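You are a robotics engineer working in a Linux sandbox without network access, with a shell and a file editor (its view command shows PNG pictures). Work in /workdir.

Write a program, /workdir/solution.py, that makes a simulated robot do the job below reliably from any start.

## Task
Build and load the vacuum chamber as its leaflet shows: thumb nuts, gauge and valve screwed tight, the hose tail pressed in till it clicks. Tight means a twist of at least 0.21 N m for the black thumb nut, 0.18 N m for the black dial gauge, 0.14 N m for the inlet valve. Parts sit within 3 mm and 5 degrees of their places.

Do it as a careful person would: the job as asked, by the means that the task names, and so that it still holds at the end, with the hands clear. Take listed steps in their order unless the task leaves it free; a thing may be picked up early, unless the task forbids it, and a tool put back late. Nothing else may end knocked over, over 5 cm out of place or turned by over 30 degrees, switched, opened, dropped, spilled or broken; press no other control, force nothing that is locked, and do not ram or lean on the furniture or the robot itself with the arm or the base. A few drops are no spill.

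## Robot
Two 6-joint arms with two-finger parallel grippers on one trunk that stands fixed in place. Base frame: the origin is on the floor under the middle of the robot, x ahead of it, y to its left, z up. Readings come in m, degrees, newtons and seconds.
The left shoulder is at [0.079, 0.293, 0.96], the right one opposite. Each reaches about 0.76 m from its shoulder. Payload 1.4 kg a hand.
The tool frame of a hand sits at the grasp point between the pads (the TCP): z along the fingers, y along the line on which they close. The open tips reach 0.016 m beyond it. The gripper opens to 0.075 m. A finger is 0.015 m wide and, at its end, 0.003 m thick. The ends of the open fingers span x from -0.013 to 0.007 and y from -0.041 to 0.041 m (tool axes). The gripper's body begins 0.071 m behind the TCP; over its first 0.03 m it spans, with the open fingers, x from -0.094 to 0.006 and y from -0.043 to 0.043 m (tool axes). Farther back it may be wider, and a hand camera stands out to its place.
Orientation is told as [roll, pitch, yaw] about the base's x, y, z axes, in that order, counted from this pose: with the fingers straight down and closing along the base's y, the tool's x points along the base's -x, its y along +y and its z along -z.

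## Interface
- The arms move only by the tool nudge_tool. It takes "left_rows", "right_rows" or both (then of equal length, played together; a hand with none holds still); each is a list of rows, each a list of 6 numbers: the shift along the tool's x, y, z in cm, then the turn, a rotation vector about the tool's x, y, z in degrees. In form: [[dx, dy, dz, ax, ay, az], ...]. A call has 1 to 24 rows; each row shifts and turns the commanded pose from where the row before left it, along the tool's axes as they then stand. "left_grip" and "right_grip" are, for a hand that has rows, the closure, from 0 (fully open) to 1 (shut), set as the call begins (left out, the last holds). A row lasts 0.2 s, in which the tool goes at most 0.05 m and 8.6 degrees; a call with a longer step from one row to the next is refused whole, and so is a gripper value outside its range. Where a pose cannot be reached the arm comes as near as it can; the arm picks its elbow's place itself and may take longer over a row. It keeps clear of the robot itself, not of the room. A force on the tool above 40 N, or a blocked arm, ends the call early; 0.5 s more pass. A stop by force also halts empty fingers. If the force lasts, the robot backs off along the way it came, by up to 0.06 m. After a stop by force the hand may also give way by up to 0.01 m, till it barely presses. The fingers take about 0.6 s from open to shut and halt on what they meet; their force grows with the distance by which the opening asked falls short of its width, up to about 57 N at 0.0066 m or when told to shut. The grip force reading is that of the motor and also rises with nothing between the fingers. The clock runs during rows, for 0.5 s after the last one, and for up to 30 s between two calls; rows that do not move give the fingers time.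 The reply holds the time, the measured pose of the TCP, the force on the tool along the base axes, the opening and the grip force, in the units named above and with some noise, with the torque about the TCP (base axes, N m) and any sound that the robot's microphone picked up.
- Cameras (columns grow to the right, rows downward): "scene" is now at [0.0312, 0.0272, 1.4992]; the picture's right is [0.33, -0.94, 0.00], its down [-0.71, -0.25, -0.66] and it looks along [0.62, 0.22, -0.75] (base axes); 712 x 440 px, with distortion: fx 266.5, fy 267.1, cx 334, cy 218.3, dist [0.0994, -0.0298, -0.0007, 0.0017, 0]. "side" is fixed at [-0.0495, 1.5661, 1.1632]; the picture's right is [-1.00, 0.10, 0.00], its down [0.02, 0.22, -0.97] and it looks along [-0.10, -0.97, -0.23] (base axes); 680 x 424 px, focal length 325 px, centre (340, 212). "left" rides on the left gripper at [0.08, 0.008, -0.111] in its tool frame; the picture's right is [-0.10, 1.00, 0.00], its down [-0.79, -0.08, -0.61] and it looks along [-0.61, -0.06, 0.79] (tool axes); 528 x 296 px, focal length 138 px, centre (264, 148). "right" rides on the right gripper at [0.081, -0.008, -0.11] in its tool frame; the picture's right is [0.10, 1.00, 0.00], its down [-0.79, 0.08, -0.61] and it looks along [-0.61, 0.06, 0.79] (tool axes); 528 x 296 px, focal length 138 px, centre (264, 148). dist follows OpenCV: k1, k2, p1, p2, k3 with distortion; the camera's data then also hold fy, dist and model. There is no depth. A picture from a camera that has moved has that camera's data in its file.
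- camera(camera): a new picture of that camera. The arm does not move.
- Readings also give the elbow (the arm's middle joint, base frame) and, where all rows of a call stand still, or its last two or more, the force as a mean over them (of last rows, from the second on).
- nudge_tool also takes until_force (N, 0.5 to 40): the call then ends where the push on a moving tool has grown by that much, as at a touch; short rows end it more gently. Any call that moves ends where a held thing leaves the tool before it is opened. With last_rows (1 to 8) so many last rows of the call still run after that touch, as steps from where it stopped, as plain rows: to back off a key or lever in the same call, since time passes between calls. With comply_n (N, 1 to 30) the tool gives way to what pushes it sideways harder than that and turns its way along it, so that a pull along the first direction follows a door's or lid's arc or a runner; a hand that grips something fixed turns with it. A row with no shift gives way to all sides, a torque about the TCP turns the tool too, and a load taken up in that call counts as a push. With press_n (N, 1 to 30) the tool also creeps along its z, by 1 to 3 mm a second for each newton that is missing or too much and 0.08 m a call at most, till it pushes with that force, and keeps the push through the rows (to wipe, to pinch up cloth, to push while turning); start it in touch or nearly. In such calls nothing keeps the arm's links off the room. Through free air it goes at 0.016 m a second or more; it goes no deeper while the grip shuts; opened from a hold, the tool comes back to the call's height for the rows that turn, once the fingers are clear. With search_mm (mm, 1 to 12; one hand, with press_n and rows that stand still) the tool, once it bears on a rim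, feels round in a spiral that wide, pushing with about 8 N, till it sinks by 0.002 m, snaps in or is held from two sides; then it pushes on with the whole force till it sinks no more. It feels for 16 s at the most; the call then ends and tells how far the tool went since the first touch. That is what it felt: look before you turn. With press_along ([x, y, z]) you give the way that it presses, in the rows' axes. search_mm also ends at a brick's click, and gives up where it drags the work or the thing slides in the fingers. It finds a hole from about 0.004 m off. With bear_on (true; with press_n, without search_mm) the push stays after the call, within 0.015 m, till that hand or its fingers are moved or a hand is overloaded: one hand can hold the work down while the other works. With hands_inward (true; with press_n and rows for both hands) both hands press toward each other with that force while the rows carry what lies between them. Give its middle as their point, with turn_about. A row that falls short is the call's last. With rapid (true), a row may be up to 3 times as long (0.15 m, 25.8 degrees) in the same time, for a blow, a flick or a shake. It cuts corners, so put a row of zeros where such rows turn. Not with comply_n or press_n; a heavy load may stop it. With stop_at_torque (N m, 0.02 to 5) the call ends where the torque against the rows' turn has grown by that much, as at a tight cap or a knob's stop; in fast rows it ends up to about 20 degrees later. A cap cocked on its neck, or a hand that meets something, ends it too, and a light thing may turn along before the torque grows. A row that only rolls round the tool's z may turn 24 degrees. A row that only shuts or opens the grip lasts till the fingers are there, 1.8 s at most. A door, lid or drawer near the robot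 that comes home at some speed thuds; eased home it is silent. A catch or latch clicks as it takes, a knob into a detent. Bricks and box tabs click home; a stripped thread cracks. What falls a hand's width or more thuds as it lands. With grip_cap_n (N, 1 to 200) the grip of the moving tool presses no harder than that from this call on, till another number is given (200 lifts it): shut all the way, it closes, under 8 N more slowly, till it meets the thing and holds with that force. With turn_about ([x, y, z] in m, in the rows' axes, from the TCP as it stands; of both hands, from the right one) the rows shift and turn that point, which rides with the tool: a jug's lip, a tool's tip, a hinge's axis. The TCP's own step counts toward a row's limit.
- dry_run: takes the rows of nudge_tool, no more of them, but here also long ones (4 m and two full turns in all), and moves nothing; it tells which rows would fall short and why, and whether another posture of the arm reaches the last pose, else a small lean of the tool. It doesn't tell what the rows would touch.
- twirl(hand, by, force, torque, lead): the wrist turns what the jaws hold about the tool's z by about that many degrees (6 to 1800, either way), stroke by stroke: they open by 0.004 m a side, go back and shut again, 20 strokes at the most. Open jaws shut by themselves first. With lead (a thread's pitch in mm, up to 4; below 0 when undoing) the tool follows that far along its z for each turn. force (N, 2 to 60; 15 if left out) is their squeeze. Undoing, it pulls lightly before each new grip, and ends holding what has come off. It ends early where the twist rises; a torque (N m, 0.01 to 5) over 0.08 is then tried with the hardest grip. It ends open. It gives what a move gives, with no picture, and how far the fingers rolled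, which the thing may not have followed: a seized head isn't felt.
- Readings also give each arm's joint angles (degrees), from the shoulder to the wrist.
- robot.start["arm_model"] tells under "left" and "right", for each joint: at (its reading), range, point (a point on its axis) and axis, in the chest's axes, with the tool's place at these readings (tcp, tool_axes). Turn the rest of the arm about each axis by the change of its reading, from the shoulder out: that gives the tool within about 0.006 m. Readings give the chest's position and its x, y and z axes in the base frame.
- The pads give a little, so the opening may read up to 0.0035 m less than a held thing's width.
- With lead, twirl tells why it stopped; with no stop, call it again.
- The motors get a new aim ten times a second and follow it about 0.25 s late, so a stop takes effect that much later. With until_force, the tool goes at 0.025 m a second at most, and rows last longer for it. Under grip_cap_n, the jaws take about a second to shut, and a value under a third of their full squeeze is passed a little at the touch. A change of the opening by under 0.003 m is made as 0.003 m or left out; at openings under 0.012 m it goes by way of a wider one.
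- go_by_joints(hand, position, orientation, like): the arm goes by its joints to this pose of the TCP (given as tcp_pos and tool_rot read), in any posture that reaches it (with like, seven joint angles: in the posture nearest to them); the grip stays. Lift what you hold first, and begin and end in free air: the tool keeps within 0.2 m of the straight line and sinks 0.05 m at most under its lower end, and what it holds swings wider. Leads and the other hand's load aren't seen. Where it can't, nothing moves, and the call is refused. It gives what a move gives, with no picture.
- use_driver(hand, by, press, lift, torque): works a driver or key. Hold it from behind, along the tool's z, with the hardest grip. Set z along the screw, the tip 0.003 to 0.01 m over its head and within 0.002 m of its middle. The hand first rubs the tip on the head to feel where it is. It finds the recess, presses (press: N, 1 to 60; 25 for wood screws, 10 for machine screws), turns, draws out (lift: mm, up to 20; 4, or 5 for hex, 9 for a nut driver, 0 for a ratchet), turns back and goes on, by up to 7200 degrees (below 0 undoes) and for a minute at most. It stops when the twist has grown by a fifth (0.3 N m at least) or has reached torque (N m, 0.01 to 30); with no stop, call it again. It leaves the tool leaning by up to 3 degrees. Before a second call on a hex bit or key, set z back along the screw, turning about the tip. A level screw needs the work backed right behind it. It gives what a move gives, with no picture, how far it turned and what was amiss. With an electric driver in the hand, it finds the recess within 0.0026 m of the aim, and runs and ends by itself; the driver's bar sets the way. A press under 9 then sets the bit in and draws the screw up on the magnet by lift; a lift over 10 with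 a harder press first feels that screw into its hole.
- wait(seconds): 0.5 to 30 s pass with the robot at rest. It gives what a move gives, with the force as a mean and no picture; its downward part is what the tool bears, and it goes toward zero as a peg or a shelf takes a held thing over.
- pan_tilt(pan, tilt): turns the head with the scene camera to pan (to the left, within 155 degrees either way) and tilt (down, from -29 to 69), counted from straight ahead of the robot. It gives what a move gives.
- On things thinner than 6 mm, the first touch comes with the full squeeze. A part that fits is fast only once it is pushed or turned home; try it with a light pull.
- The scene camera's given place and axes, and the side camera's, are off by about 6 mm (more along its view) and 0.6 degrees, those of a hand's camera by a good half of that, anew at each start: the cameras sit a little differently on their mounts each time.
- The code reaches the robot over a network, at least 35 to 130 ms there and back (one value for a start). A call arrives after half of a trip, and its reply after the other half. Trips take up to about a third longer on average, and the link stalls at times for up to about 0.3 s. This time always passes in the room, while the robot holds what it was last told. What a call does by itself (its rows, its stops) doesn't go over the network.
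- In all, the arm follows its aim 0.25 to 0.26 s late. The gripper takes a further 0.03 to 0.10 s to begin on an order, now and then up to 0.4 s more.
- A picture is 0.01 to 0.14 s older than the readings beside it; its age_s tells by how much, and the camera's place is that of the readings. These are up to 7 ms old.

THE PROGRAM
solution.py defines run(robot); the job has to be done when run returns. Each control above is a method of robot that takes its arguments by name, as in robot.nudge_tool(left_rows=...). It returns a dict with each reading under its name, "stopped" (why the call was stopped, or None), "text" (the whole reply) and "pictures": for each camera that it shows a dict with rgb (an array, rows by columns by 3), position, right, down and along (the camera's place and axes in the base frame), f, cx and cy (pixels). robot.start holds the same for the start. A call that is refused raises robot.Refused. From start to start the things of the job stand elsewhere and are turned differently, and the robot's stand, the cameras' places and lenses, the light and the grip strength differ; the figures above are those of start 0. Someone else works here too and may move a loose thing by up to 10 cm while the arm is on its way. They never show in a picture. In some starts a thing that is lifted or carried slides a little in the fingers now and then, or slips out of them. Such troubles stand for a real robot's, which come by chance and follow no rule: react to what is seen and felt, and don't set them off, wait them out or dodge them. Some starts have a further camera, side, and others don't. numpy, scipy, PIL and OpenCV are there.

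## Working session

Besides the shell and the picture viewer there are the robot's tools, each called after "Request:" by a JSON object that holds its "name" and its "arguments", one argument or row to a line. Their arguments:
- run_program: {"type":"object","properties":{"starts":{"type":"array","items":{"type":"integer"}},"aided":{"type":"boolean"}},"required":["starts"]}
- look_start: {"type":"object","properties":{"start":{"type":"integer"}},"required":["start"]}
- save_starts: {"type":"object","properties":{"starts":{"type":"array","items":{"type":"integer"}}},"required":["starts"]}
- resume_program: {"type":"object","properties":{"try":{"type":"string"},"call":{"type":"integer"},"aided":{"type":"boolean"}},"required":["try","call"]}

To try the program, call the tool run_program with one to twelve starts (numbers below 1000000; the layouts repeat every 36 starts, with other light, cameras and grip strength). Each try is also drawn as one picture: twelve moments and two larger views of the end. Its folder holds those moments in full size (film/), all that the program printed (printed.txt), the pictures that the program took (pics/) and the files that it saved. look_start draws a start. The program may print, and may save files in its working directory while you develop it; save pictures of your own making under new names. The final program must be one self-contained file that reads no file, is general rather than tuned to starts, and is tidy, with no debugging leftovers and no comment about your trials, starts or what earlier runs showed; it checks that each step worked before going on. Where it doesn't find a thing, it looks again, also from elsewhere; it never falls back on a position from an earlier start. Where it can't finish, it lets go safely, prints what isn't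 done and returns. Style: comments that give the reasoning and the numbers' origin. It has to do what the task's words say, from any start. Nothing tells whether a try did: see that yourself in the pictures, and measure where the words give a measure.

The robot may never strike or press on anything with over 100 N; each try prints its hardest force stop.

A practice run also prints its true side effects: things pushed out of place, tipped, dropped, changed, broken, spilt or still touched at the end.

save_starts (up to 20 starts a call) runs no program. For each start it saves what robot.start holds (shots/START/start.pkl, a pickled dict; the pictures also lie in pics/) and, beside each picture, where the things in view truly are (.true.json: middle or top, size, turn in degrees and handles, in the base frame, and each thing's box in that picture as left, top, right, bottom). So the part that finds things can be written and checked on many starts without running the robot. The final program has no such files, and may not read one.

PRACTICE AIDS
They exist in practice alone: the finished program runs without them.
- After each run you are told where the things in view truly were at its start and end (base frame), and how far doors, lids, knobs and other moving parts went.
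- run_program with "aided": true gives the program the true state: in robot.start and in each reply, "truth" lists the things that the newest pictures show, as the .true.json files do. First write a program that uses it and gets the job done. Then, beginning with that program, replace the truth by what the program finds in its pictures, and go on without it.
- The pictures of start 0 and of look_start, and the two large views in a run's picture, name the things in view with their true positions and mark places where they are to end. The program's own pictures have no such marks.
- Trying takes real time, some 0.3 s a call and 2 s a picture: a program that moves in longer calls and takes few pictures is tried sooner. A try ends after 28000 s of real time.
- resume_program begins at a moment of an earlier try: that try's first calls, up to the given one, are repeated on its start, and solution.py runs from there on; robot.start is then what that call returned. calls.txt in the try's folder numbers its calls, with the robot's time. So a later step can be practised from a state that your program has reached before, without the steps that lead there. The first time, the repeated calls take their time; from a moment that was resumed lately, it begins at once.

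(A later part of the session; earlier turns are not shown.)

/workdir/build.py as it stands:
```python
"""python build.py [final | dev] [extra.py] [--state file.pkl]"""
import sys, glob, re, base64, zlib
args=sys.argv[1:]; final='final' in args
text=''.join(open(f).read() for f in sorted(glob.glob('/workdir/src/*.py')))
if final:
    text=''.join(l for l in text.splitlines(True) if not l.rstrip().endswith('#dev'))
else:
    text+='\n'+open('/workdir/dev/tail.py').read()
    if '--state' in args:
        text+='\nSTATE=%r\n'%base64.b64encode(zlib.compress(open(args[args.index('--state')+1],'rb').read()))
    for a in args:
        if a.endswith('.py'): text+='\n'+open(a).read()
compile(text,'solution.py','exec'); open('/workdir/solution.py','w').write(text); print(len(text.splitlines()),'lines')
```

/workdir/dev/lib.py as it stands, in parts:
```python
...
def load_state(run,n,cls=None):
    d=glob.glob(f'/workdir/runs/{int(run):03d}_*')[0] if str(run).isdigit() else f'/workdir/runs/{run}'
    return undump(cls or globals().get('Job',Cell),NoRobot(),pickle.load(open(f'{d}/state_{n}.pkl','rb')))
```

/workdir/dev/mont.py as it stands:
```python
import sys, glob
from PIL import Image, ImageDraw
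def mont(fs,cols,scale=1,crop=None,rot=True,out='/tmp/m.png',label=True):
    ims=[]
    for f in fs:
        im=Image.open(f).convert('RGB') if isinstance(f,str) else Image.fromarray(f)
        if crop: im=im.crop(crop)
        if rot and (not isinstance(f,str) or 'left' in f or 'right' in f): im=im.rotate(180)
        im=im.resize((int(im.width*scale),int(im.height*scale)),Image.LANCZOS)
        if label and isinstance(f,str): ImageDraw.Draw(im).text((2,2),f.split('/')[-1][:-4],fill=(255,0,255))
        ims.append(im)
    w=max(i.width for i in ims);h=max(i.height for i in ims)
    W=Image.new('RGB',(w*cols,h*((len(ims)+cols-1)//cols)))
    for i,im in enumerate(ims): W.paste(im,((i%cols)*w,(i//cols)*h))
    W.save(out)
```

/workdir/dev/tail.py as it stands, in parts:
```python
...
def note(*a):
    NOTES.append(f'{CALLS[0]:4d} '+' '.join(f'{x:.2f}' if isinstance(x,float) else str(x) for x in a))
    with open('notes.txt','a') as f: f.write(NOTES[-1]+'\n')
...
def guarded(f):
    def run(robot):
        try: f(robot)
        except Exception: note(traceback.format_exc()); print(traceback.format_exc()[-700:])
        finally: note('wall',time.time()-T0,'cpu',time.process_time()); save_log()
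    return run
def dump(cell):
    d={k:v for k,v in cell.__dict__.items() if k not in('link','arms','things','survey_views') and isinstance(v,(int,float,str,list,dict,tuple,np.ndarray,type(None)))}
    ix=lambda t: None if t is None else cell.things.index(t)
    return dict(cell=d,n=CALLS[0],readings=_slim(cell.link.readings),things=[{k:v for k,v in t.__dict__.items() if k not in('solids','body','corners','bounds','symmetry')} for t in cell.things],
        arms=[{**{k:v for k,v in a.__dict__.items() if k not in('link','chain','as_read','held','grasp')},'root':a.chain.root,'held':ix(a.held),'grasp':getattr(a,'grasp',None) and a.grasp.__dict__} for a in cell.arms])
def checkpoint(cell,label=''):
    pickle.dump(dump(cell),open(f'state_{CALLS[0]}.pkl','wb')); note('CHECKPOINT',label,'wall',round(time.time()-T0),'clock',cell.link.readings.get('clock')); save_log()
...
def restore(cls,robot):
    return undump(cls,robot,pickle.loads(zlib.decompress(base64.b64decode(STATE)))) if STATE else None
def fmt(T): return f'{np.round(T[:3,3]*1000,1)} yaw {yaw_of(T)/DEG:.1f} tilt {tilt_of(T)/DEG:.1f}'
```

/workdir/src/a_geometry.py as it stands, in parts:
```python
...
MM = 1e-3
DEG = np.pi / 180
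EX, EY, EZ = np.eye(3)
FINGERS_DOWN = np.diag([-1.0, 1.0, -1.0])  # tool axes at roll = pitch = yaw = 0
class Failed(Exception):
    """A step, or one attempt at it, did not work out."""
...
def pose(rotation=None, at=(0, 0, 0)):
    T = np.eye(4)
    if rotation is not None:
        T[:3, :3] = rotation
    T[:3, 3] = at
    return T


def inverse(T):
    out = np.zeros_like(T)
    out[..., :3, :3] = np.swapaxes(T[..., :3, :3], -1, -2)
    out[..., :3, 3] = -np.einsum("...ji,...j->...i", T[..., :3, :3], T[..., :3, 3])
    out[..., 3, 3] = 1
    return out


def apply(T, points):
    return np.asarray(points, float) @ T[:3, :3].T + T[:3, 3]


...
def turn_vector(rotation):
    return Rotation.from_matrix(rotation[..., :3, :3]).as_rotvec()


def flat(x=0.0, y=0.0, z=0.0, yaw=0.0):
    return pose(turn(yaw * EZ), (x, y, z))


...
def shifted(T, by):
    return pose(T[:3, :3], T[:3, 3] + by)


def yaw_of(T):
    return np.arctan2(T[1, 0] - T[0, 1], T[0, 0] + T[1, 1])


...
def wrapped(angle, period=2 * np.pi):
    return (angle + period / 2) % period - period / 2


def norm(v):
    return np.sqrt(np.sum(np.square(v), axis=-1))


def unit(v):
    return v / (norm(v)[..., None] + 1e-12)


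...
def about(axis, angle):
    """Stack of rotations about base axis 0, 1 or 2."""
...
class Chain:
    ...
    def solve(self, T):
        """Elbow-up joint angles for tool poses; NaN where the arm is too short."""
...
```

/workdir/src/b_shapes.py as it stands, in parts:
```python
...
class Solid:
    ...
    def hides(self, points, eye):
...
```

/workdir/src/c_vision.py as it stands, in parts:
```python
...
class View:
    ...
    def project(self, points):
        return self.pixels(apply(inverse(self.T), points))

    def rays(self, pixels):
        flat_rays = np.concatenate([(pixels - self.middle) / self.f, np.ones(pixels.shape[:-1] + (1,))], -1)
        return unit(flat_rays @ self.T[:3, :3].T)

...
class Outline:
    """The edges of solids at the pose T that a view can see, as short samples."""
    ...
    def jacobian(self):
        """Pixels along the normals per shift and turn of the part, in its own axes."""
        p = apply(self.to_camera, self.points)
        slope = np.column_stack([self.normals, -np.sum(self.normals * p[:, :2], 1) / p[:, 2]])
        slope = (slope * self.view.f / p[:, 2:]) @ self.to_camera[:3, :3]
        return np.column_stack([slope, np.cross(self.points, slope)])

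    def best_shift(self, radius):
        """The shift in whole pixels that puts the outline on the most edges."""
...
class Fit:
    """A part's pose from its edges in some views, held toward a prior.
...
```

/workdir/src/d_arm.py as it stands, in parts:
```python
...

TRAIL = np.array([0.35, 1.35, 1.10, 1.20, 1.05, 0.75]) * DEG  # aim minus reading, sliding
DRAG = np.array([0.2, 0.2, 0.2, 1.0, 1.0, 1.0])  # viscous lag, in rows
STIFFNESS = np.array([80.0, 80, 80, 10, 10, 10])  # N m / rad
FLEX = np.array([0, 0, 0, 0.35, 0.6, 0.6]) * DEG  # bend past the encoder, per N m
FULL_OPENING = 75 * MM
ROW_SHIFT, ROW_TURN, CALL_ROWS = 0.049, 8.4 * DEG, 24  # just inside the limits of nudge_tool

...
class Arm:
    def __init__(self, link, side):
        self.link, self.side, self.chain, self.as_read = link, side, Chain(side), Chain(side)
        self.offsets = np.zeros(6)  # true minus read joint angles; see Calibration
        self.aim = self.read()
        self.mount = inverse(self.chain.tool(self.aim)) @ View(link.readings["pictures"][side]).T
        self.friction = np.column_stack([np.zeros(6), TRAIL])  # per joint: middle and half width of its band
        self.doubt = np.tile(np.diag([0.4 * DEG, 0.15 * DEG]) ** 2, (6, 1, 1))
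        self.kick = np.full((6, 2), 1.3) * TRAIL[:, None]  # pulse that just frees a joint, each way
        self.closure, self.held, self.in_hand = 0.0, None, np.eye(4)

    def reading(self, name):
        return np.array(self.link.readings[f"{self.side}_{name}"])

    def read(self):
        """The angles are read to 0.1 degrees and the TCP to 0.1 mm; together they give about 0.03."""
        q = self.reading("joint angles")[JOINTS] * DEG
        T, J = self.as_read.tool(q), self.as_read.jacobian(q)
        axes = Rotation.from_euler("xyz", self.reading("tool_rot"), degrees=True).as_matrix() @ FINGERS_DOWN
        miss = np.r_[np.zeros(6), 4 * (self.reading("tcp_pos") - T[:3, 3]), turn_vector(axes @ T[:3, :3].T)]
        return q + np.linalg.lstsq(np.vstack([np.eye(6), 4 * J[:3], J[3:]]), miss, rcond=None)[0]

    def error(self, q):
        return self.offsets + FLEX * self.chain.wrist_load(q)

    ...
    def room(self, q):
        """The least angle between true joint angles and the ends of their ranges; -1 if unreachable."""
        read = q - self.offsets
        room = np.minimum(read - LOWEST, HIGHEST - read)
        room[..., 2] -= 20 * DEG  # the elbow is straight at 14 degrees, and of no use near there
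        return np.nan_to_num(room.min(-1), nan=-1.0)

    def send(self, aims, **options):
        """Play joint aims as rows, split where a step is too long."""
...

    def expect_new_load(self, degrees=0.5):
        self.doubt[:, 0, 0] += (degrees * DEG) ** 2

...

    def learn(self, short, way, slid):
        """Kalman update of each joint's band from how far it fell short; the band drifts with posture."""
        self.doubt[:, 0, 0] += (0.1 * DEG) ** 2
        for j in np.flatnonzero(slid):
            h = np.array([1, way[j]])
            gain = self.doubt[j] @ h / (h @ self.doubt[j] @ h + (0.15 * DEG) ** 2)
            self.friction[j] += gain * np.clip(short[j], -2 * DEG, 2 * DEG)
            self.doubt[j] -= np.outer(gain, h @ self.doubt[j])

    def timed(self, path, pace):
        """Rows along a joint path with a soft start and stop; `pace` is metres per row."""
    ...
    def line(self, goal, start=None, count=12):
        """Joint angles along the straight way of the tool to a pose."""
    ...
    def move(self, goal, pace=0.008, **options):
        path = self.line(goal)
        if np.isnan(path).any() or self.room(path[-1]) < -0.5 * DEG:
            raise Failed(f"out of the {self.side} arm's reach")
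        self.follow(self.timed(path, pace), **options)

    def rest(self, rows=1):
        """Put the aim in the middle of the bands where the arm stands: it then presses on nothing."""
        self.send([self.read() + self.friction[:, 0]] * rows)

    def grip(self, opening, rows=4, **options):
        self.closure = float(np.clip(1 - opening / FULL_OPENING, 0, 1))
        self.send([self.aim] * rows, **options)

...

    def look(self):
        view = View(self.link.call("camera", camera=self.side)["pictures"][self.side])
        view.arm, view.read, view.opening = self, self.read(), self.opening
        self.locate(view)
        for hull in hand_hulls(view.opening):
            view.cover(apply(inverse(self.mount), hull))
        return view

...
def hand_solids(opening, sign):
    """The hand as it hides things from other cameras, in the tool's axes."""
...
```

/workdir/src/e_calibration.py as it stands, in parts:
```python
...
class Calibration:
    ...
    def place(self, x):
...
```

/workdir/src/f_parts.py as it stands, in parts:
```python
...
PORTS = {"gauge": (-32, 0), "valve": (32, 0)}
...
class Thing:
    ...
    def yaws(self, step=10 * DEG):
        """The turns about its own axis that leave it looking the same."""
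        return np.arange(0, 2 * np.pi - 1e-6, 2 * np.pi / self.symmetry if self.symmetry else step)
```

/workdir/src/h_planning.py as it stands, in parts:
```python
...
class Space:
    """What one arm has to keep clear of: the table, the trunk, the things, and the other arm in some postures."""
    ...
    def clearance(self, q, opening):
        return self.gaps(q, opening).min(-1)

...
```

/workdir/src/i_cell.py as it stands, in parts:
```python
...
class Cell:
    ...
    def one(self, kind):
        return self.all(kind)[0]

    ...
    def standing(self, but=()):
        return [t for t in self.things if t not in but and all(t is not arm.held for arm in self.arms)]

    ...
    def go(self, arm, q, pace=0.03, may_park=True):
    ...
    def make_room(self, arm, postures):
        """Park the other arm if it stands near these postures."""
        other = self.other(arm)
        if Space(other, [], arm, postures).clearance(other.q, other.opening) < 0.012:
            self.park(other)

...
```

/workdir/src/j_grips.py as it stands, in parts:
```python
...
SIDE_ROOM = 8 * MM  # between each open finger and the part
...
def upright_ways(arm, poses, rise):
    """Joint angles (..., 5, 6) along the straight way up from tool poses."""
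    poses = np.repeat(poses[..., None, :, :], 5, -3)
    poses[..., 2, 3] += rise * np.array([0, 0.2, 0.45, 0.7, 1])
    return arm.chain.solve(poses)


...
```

```bash
cd /workdir; python - <<'E'
s=open('src/d_arm.py').read()
s=s.replace("TRAIL = np.array([0.35, 1.35, 1.10, 1.20, 1.05, 0.75]) * DEG","TRAIL = np.array([0.55, 1.45, 1.05, 1.25, 1.0, 0.8]) * DEG")
s=s.replace("self.closure, self.held, self.in_hand = 0.0, None, np.eye(4)","self.closure, self.held, self.in_hand, self.grasp = 0.0, None, np.eye(4), None")
a=s.index("    def expect_new_load"); b=s.index("    def learn(")
s=s[:a]+'''    def bearing(self, q):
        """How far the joints give under the weight of what the hand holds."""
        if not self.held:
            return np.zeros(6)
        middle = apply(self.in_hand, self.held.corners.mean(0))
        return self.chain.jacobian(q, middle)[2] * WEIGHTS.get(self.held.kind, 0) / STIFFNESS

    def neutral(self, read):
        """The aim that lies in the middle of the joints' bands at these readings."""
        return read + self.friction[:, 0] + self.bearing(read)

    def follow(self, path, push=None, at=(0, 0, 0), hold=2, **options):
        """Run along true joint angles, one a row.

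        `push` is a wrench (tool on work, at a point of the tool) to build up on the way and keep,
        or a pair of them for the start and the end.
        """
        start = self.read()
        path = np.vstack([start, path - self.error(np.asarray(path))])
        still = np.abs(path - start).max(0) < 0.1 * DEG
        path[:, still] = start[still]
        steps = np.diff(path, axis=0)
        speed = np.vstack([0 * start, (steps[:-1] + steps[1:]) / 2, 0 * start])
        way = np.zeros_like(path)
        for k in range(len(steps)):
            moving = np.clip(steps[k] / (0.03 * DEG), -1, 1)
            way[k + 1] = np.where(np.abs(moving) < 1, np.clip(way[k] + moving, -1, 1), moving)
        way[0] = way[1]
        aims = np.array([self.neutral(q) for q in path]) + self.friction[:, 1] * way + DRAG * speed
        aims = np.vstack([aims] + [aims[-1]] * hold)
        if push is not None:
            first, last = push if np.ndim(push) == 2 else (np.zeros(6), push)
            wrenches = np.linspace(first, last, len(aims))
            reads = np.vstack([path] + [path[-1]] * hold)
            return self.send(aims + [w @ self.chain.jacobian(q, at) / STIFFNESS for q, w in zip(reads, wrenches)],
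                             **options)
        self.send(np.vstack([aims, self.neutral(path[-1])]), **options)
        end = self.read()
        slid = (np.sum(steps[-4:] * way[-1], 0) > 0.2 * DEG) & (np.abs(end - start) > 0.15 * DEG)
        self.learn(path[-1] - end, way[-1], slid & (np.abs(way[-1]) == 1))

'''+s[b:]
s=s.replace("self.send([self.read() + self.friction[:, 0]] * rows)","self.send([self.neutral(self.read())] * rows)")
a=s.index("    def grip(self"); b=s.index("    def look(self")
s=s[:a]+'''    def set_opening(self, opening):
        """The fingers go there as the next move begins."""
        self.closure = float(np.clip(1 - opening / FULL_OPENING, 0, 1))

    def grip(self, opening, rows=4, **options):
        self.set_opening(opening)
        self.send([self.aim] * rows, **options)

    def swung(self, q, point, height):
        """Joint angles with a point of the tool brought to a height by the shoulder alone."""
        q = q.copy()
        for _ in range(3):
            q[1] += (height - apply(self.chain.tool(q), point)[2]) / self.chain.jacobian(q, point)[2, 1]
        return q

    def sink(self, point, height, **options):
        """Move by the shoulder alone: the other joints stay stuck, so the way is known exactly."""
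        start = self.q
        self.follow(self.timed(np.linspace(start, self.swung(start, point, height), 5), 0.004), **options)

    def landing_miss(self, frame, goal):
        """Shift (x, y) and yaw from where sinking would bring a frame of the tool to `goal`."""
        landed = self.chain.tool(self.swung(self.q, frame[:3, 3], goal[2, 3])) @ frame
        return np.r_[goal[:2, 3] - landed[:2, 3], turn_vector(goal @ inverse(landed))[2]]

    def trim(self, frame, goal, within=0.3 * MM, lever=0.0, tries=10):
        """Bring the landing miss under `within`; yaw counts as much as it moves a point at `lever`.

        The big joints jump by millimetres when they break free. The wrist's joints, given
        one-row pulses, step by about 0.45 of what the pulse has over their breakaway.
        """
        for _ in range(tries):
            before, miss = self.read(), self.landing_miss(frame, goal) * [1, 1, lever]
            if norm(miss) < within:
                return True
            J = self.chain.jacobian(self.q, frame[:3, 3])[[0, 1, 5]] * [[1], [1], [lever]]
            size = 3 if lever else 2
            joints = max(([3, 4, 5][:size], [3, 0, 5][:size], [2, 4, 5][:size]),
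                         key=lambda some: abs(np.linalg.det(J[:size, some])) * (4 if some[:2] == [3, 4] else 1))
            want, pulse = np.zeros(6), np.zeros(6)
            want[joints] = np.linalg.solve(J[:size, joints], miss[:size])
            joints = [j for j in joints if norm(J[:, j] * want[j]) > 0.5 * within]
            for j in joints:
                pulse[j] = np.sign(want[j]) * (self.kick[j, int(want[j] > 0)] + 2.0 * min(abs(want[j]), DEG))
            middle = self.neutral(before)
            self.send([middle + pulse, middle + np.clip(want, -0.5 * DEG, 0.5 * DEG)])
            moved = self.read() - before
            for j in joints:
                short = min(abs(want[j]), DEG) - moved[j] * np.sign(want[j])
                stuck = abs(moved[j]) < 0.06 * DEG
                self.kick[j, int(want[j] > 0)] += np.clip(1.2 * short + 0.1 * DEG * stuck, -0.5 * DEG, 0.5 * DEG)
            self.kick = np.clip(self.kick, 0.3 * TRAIL[:, None], 2.5 * TRAIL[:, None])
        return False

    def hover(self, frame, goal, height):
        """The tool's pose from which sinking by `height` brings a frame of the tool to `goal`."""
        q = self.chain.solve(goal @ inverse(frame))
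        if self.room(q) < -0.5 * DEG:
            raise Failed(f"out of the {self.side} arm's reach")
        return self.chain.tool(self.swung(q, frame[:3, 3], goal[2, 3] + height))

'''+s[b:]
s=s.replace("FULL_OPENING = 75 * MM\n","""WEIGHTS = {"tube": 2.1, "lid": 3.5, "sinker": 1.2, "gauge": 1.0, "valve": 0.8}  # N, felt at the wrist
FULL_OPENING = 75 * MM
""")
open('src/d_arm.py','w').write(s)
E
cat > src/k_handling.py <<'E'


# ---------------------------------------------------------------------------
# Handling: taking a part, bringing it over its place under both hands' cameras, setting it in.
# ---------------------------------------------------------------------------

SQUEEZE = {"ring": 8, "washer": 20, "cradle": 20, "black gasket": 20, "red gasket": 20, "blank": 25, "nut": 25,
           "sinker": 35, "gauge": 35, "valve": 35, "tube": 45}  # N; the rest take the full grip
HOVER = 6 * MM


def lifted(T, by):
    return shifted(T, by * EZ)


def nearest_turn(T, like, symmetry):
    """T turned about its own axis, as its symmetry allows, to lie as near as it can to `like`."""
    angle = yaw_of(inverse(T) @ like)
    return T @ flat(yaw=angle - (wrapped(angle, 2 * np.pi / symmetry) if symmetry else 0))


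class Moved(Failed):
    """A part was found some way from where the plan had it."""


class Handling(Cell):
    def fit(self, views, thing, spread, T=None, reaches=(4, 3, 2, 1.5, 1.5), start=None):
        return Fit(views, thing.solids, thing.T if T is None else T, spread, self.hiding(thing), reaches, start)

    def sight(self, view, thing, doubt):
        """The best fit of a standing part that may lie up to `doubt` from its place."""
        spread = (doubt / MM, doubt / MM, 1.2, 0.4, 0.4, 4)
        fits, outline = [self.fit([view], thing, spread)], Outline(view, thing.solids, thing.T, self.hiding(thing))
        if len(outline.at) > 5:
            middle = apply(thing.T, outline.points.mean(0))
            shift, _ = outline.best_shift(int(doubt * view.f / norm(middle - view.T[:3, 3])) + 2)
            ray = view.rays(view.project(middle) + shift)
            there = view.T[:3, 3] + ray * (middle[2] - view.T[2, 3]) / ray[2]
            fits.append(self.fit([view], thing, spread, shifted(thing.T, there - middle), (3, 2, 1.5, 1.5)))
        return max(fits, key=lambda fit: fit.match)

    def set_pose(self, thing, T):
        """Take over a part's place and yaw, for it and all that is built on it or lies on it."""
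        change = flat(*T[:2, 3], 0, yaw_of(T)) @ inverse(flat(*thing.T[:2, 3], 0, yaw_of(thing.T)))
        for other in self.things:
            if other is thing or (other.fitted and thing.kind == "base"):
                other.T = change @ other.T

    def find_again(self, thing, arm):
        """Look at a standing part from nearby; returns its fitted pose."""
        fit = self.sight(self.look(arm), thing, 10 * MM)
        note("  sight", thing.kind, (fit.T[:3, 3] - thing.T[:3, 3]) * 1000, wrapped(yaw_of(fit.T) - yaw_of(thing.T)) / DEG, fit.match, fit.seen)  #dev
        if fit.match < 0.35:
            raise Failed(f"the {thing.kind} is not where it was")
        self.set_pose(thing, fit.T)
        return fit.T

    def reach_for(self, arm, thing, grip, yaw, rise, side_room=SIDE_ROOM):
        """Bring the open fingers round a part."""
        held_at = flat(yaw=yaw) @ grip.T
        way = upright_ways(arm, thing.T @ held_at, rise)
        self.make_room(arm, way)
        arm.set_opening(grip.width + 2 * side_room)
        self.go(arm, way[-1])
        T = self.find_again(thing, arm)
        frame = inverse(held_at) @ pose(at=held_at[:3, 3])  # level, at the TCP
        arm.move(arm.hover(frame, T @ held_at @ frame, 10 * MM), 0.012)
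        T = self.find_again(thing, arm)
        goal = flat(*T[:3, 3], yaw_of(T)) @ held_at @ frame
        arm.trim(frame, goal, 0.8 * MM, tries=6)
        for _ in range(2):
            if abs(arm.tool[2, 3] - goal[2, 3]) > 0.8 * MM:
                arm.sink(np.zeros(3), goal[2, 3])
        note("  at grasp", (arm.tool[:3, 3] - goal[:3, 3]) * 1000, turn_vector(arm.tool @ frame @ inverse(goal)) / DEG)  #dev
        return flat(*T[:3, 3], yaw_of(T)) @ flat(yaw=yaw)

    def close_on(self, arm, thing, grip):
        arm.grip(0, 7, grip_cap_n=SQUEEZE.get(thing.kind, 200))
        note("  opening", arm.opening * 1000, arm.reading("finger_force"))  #dev
        # The pads give by up to 3.5 mm; a curved wall reads 2 mm thicker than it is.
        if not max(grip.width - 4 * MM, 1 * MM) < arm.opening < grip.width + 4 * MM:
            raise Failed(f"the fingers closed to {arm.opening / MM:.1f} mm on the {thing.kind}")

    def take(self, plan, thing, rise):
        arm, grip = plan.arm, plan.grip
        T = self.reach_for(arm, thing, grip, plan.yaws[0], rise)
        before = arm.tool
        self.close_on(arm, thing, grip)
        # The closing fingers centre the part between them.
        in_hand = inverse(before) @ T
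        in_hand[1, 3] = inverse(grip.T)[1, 3]
        arm.held, arm.in_hand, arm.grasp = thing, in_hand, grip
        arm.move(lifted(arm.tool, rise), 0.008)
        self.check_hold(arm)

    def check_hold(self, arm):
        """See how the part sits in the fingers."""
        thing, view = arm.held, self.look(arm)
        fit = self.fit([view], thing, (1.5, 1.5, 1.2, 2.5, 2.5, 2.5), arm.tool @ arm.in_hand)
        note("  hold", (fit.T[:3, 3] - thing.T[:3, 3]) * 1000, turn_vector(fit.T @ inverse(thing.T)) / DEG, fit.match, fit.seen, arm.opening * 1000, (arm.aim - arm.read()) / DEG)  #dev
        if arm.opening < 1 * MM or arm.opening < arm.grasp.width - 5 * MM:
            raise Failed(f"the {thing.kind} has left the fingers")
        if fit.match > 0.3:
            arm.in_hand = inverse(arm.tool) @ fit.T
        return view

    # ----- the other hand as a second eye

    def watch(self, worker, postures, points):
        """Put the other hand's camera where it sees these points well, across the worker's line of sight."""
        arm, random, count = self.other(worker), np.random.default_rng(0), 6000
        middle = points.mean(0)
        around_z, up, far, aside, lean, roll = random.uniform(
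            [-180 * DEG, 10 * DEG, 0.10, -60 * DEG, 20 * DEG, -25 * DEG],
            [180 * DEG, 50 * DEG, 0.32, 60 * DEG, 85 * DEG, 25 * DEG], (count, 6)).T
        poses = np.tile(np.eye(4), (count, 1, 1))
        poses[:, :3, :3] = about(2, around_z + np.pi + aside) @ about(1, -lean) @ about(2, roll) @ FINGERS_DOWN
        poses[:, :3, 3] = (middle + far[:, None] * (about(2, around_z) @ about(1, -up))[..., 0]
                           - poses[:, :3, :3] @ arm.mount[:3, 3])
        q = np.vstack([arm.q, arm.chain.solve(poses)])
        stay = np.arange(len(q)) == 0
        able = arm.room(q) > 3 * DEG
        q, stay = q[able], stay[able]
        cameras = arm.chain.tool(q) @ arm.mount
        seen = (points - cameras[:, None, :3, 3]) @ cameras[:, :3, :3]
        slopes = seen[..., :2] / np.maximum(seen[..., 2:], 0.01)
        # The picture spans slopes of 1.9 by 1.07; its own fingers fill the half with y over 0.
        inside = (np.abs(slopes[..., 0]) < 1.7) & (slopes[..., 1] > -0.98) & (slopes[..., 1] < -0.08)
        sight, own_sight = (unit(middle - T[..., :3, 3]) for T in (cameras, worker.chain.tool(postures[0]) @ worker.mount))
        merit = inside.mean(1) ** 2 * norm(np.cross(sight, own_sight)) / (norm(seen.mean(1)) + 0.05) * (1 + 0.3 * stay)
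        some = np.argsort(-merit)[:500]
        some = some[Space(arm, self.standing(), worker, postures).clearance(q[some], arm.opening) > 0.015][:80]
        tool = worker.chain.tool(postures[0])
        hiding = [(hand_solids(worker.opening, worker.chain.sign), tool)] + [
            (t.solids, t.T) for t in self.standing() if t.kind in ("base", "lid", "gauge", "valve", "blank", "sinker")
            and norm(t.T[:2, 3] - middle[:2]) < 0.25]
        for k in some:
            shown = np.ones(len(points), bool)
            for solids, T in hiding:
                there, eye = apply(inverse(T), points), apply(inverse(T), cameras[k, :3, 3])
                for solid in solids:
                    shown &= solid.clear or ~solid.hides(there, eye)
            merit[k] *= shown.mean()
        for k in sorted(some, key=lambda k: -merit[k])[:5]:
            try:
                note("  watch", merit[k], stay[k], (cameras[k, :3, 3] - middle) * 1000)  #dev
                return stay[k] or self.go(arm, q[k], may_park=False)
            except Failed:
                continue

    def anchored(self, view, anchor):
        """Correct a view's pose so that it shows the anchor at its known place; returns the correction."""
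        fit = self.fit([view], anchor, (3, 3, 2, 0.35, 0.35, 0.6), reaches=(5, 4, 3, 2, 1.5, 1.5))
        correction = anchor.T @ inverse(fit.T) if fit.match > 0.3 else np.eye(4)
        note("    anchor", view.arm.side, (fit.T[:3, 3] - anchor.T[:3, 3]) * 1000, turn_vector(fit.T @ inverse(anchor.T)) / DEG, fit.match, fit.seen)  #dev
        view.T = correction @ view.T
        return correction

    def line_up(self, arm, anchor, target, seat, entry, within):
        """Bring the held part over its seat (in the target's axes); returns the seat as the arm reads it."""
        thing = arm.held
        lever = 0.0 if thing.symmetry == 0 or thing.kind in PORTS else norm(thing.corners[:, :2]).max()
        symmetry = thing.symmetry if lever else 0
        for attempt in range(6):
            views = [self.look(arm), self.look(self.other(arm))]
            correction = [self.anchored(view, anchor) for view in views][0]
            if target is not anchor:
                fit = self.fit(views, target, (1, 1, 0.5, 0.3, 0.3, 1), reaches=(2.5, 2, 1.5, 1.5))
                note("    target", (fit.T[:3, 3] - target.T[:3, 3]) * 1000, fit.match, fit.seen)  #dev
                target.T = fit.T if fit.match > 0.3 else target.T
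            fit = self.fit(views, thing, (2, 2, 2, 2, 2, 2), correction @ arm.tool @ arm.in_hand)
            change = inverse(arm.in_hand) @ inverse(correction @ arm.tool) @ fit.T  #dev
            if fit.match < 0.25:
                raise Failed(f"the {thing.kind} is not seen in the fingers")
            arm.in_hand = inverse(correction @ arm.tool) @ fit.T
            goal = nearest_turn(inverse(correction) @ target.T @ seat, arm.tool @ arm.in_hand, symmetry)
            mouth = lifted(goal, entry)
            miss = arm.landing_miss(arm.in_hand, mouth)
            askew = norm(turn_vector(arm.hover(arm.in_hand, mouth, HOVER) @ inverse(arm.tool))[:2])
            above = (arm.tool @ arm.in_hand)[2, 3] - mouth[2, 3]
            note("    held", change[:3, 3] * 1000, turn_vector(change) / DEG, fit.match, fit.seen, "miss", miss[:2] * 1000, miss[2] / DEG, "askew", askew / DEG, "above", above * 1000)  #dev
            if norm(miss * [1, 1, lever]) < within and askew < 2 * DEG:
                break
            if norm(miss[:2]) > 5 * MM or askew > 1.5 * DEG or abs(miss[2]) > 2.5 * DEG or not 2 * MM < above < 14 * MM:
                arm.move(arm.hover(arm.in_hand, mouth, HOVER + 1 * MM), 0.004)
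            arm.trim(arm.in_hand, mouth, max(0.25 * MM, within / 2), lever)
        return goal
E
cat > dev/t4.py <<'E'
def _t(robot):
    c=restore(Handling,robot); l,r=c.arms; link=c.link
    def wr(a): return np.r_[a.reading('contact_force'),a.reading('moment')]
    base=c.one('base'); G=l.tool; push=np.zeros(6); last=push.copy(); push[0]=-13; push[5]=.3
    for k in range(1,7):
        goal=shifted(G,-.015*k*EX); lag=goal[:3,3]-l.tool[:3,3]
        l.follow(l.timed(l.line(goal,shifted(goal,.015*EX)),.004),push=np.array([last,push]))
        lag=goal[:3,3]-l.tool[:3,3]; ang=turn_vector(goal@inverse(l.tool))
        note('drag',push,lag*1000,ang/DEG,wr(l),l.opening*1000); last=push.copy(); push[:2]+=250*lag[:2]; push[5]+=5*ang[2]
    l.rest(3); l.grip(.014); 
    base.T=shifted(base.T,(l.tool[:3,3]-G[:3,3])*[1,1,0]); l.move(lifted(l.tool,.04)); c.find_again(base,l); l.move(lifted(l.tool,.12),.012); c.find_again(base,l); note(fmt(base.T)); checkpoint(c,'dragged')
run=guarded(_t)
E
python build.py dev/t4.py --state runs/014_start0/state_105.pkl; sed -i 's/^def dump/ARM_DEFAULTS={"grasp":None}\ndef dump/' dev/tail.py; python build.py dev/t4.py --state runs/014_start0/state_105.pkl
```

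```text
1855 lines
1856 lines
```

Request:
{"name": "resume_program", "arguments": {
  "try": "014_start0",
  "call": 105
}}

```text
start 0: the program ran to its end; ended at 194 s after 10 calls; force stops 0; side effects: none; picture: runs/015_start0/film.png
truly, at the start (base frame, m): chamber base middle [0.515, 0.11, 0.82], turned -83.0 degrees; flat black gasket middle [0.462, 0.455, 0.754], turned -86.0 degrees; red rim gasket middle [0.682, 0.48, 0.745], turned -173.0 degrees; clear chamber tube middle [0.613, 0.297, 0.795], turned 98.0 degrees; white blank cradle middle [0.496, 0.261, 0.75], turned -155.0 degrees; steel sinker weight middle [0.4, 0.31, 0.752], turned -95.0 degrees; chamber lid middle [0.621, -0.1, 0.76], turned -80.0 degrees; maple pen blank middle [0.449, -0.217, 0.785], turned -82.0 degrees; maple pen blank middle [0.455, -0.261, 0.785], turned -82.0 degrees; maple pen blank middle [0.461, -0.306, 0.785], turned -82.0 degrees; wide steel washer middle [0.363, -0.077, 0.767], turned -82.0 degrees; wide steel washer middle [0.37, -0.133, 0.767], turned -82.0 degrees; wide steel washer middle [0.378, -0.188, 0.767], turned -82.0 degrees; blue sealing ring middle [0.386, -0.244, 0.767], turned -82.0 degrees; blue sealing ring middle [0.393, -0.299, 0.767], turned -82.0 degrees; black thumb nut middle [0.343, 0.351, 0.747], turned 45.0 degrees
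truly, at the end (base frame, m): chamber base middle [0.436, 0.111, 0.82], turned -79.0 degrees; flat black gasket middle [0.462, 0.455, 0.754], turned -86.0 degrees; red rim gasket middle [0.682, 0.48, 0.745], turned -173.0 degrees; clear chamber tube middle [0.613, 0.297, 0.795], turned 98.0 degrees; white blank cradle middle [0.496, 0.261, 0.75], turned -155.0 degrees; steel sinker weight middle [0.4, 0.31, 0.752], turned -95.0 degrees; chamber lid middle [0.621, -0.1, 0.76], turned -80.0 degrees; maple pen blank middle [0.449, -0.217, 0.785], turned -82.0 degrees; maple pen blank middle [0.455, -0.261, 0.785], turned -82.0 degrees; maple pen blank middle [0.461, -0.306, 0.785], turned -82.0 degrees; wide steel washer middle [0.363, -0.077, 0.767], turned -82.0 degrees; wide steel washer middle [0.37, -0.133, 0.767], turned -82.0 degrees; wide steel washer middle [0.378, -0.188, 0.767], turned -82.0 degrees; blue sealing ring middle [0.386, -0.244, 0.767], turned -82.0 degrees; blue sealing ring middle [0.393, -0.299, 0.767], turned -82.0 degrees; black thumb nut middle [0.343, 0.351, 0.747], turned 45.0 degrees
Traceback (most recent call last):
  File "solution.py", line 1818, in run
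    try: f(robot)
         ~^^^^^^^
  File "solution.py", line 1855, in _t
    base.T=shifted(base.T,(l.tool[:3,3]-G[:3,3])*[1,1,0]); l.move(lifted(l.tool,.04)); c.find_again(base,l); l.move(lifted(l.tool,.12),.012); c.find_again(base,l); note(fmt(base.T)); checkpoint(c,'dragged')
                                                                                       ~~~~~~~~~~~~^^^^^^^^
  File "solution.py", line 1660, in find_again
    raise Failed(f"the {thing.kind} is not where it was")
<run_path>.Failed: the base is not where it was
```

```bash
cd /workdir; head -12 runs/015_start0/notes.txt | cut -c1-250; ls runs/015_start0/pics
python - <<'E'
import sys,glob; sys.path.insert(0,'/workdir/dev')
from mont import mont
mont(sorted(glob.glob('/workdir/runs/015_start0/pics/*left.png'))[-2:],2,1.5)
E
```

```text
 106 drag [-13.    0.    0.    0.    0.    0.3] [-4.05 -0.62  3.69] [-0.77  1.1  -1.82] [15.1  -0.7  -0.4   0.06 -0.34  0.2 ] 4.30
 107 drag [-14.01  -0.15   0.     0.     0.     0.14] [-1.24 -3.91  3.89] [-0.93 -0.04 -2.58] [13.4  -0.7  -0.7   0.05 -0.4   0.29] 4.30
 108 drag [-14.32  -1.13   0.     0.     0.    -0.08] [-1.28 -4.39  3.74] [-1.21  0.22 -1.94] [13.5   1.8  -0.1   0.16 -0.32  0.31] 4.30
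 109 drag [-14.64  -2.23   0.     0.     0.    -0.25] [-1.81 -3.9   3.46] [-1.61  0.73 -1.42] [15.1   3.2  -0.5   0.16 -0.34  0.32] 4.30
 110 drag [-15.09  -3.2    0.     0.     0.    -0.38] [ 0.9  -1.63  3.08] [-1.41  0.67 -0.35] [14.    3.8   0.4   0.17 -0.3   0.27] 4.30
 111 drag [-14.87  -3.61   0.     0.     0.    -0.41] [ 0.04 -0.28  2.52] [-1.26  0.66 -0.12] [13.9   3.8  -0.7   0.18 -0.28  0.45] 4.10
 115   sight base [0. 0. 0.] 0.00 0.00 0.00
 115 Traceback (most recent call last):
  File "solution.py", line 1818, in run
    try: f(robot)
         ~^^^^^^^
  File "solution.py", line 1855, in _t
144_left.json
144_left.png
```

View /tmp/m.png

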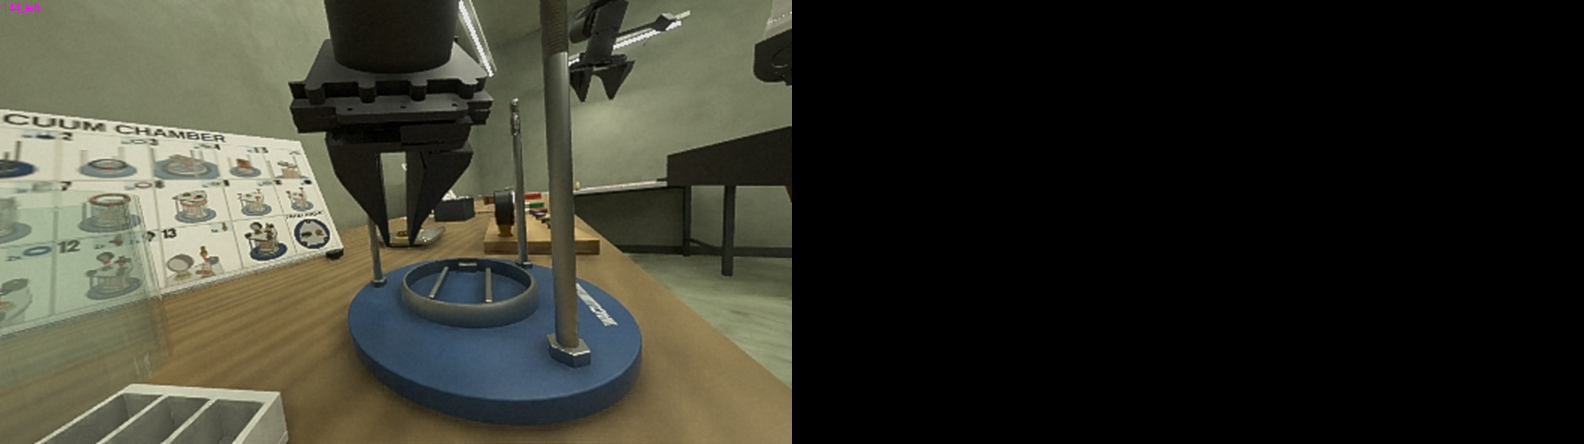

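```bash
cd /workdir && wc -l src/*.py dev/*.py
```

```text
   170 src/a_geometry.py
   146 src/b_shapes.py
   195 src/c_vision.py
   294 src/d_arm.py
   156 src/e_calibration.py
   126 src/f_parts.py
   143 src/g_finding.py
   137 src/h_planning.py
   142 src/i_cell.py
    97 src/j_grips.py
   187 src/k_handling.py
    58 dev/ba.py
    32 dev/base0.py
    68 dev/base1.py
    23 dev/c1.py
    19 dev/c2.py
     7 dev/c3.py
    40 dev/c4.py
    16 dev/c5.py
    13 dev/c6.py
    26 dev/fing.py
    25 dev/kin0.py
   125 dev/lib.py
    15 dev/mont.py
    40 dev/t1.py
    17 dev/t2.py
     4 dev/t3.py
    12 dev/t4.py
    47 dev/tail.py
    14 dev/tri.py
   145 dev/vis.py
  2539 total
```

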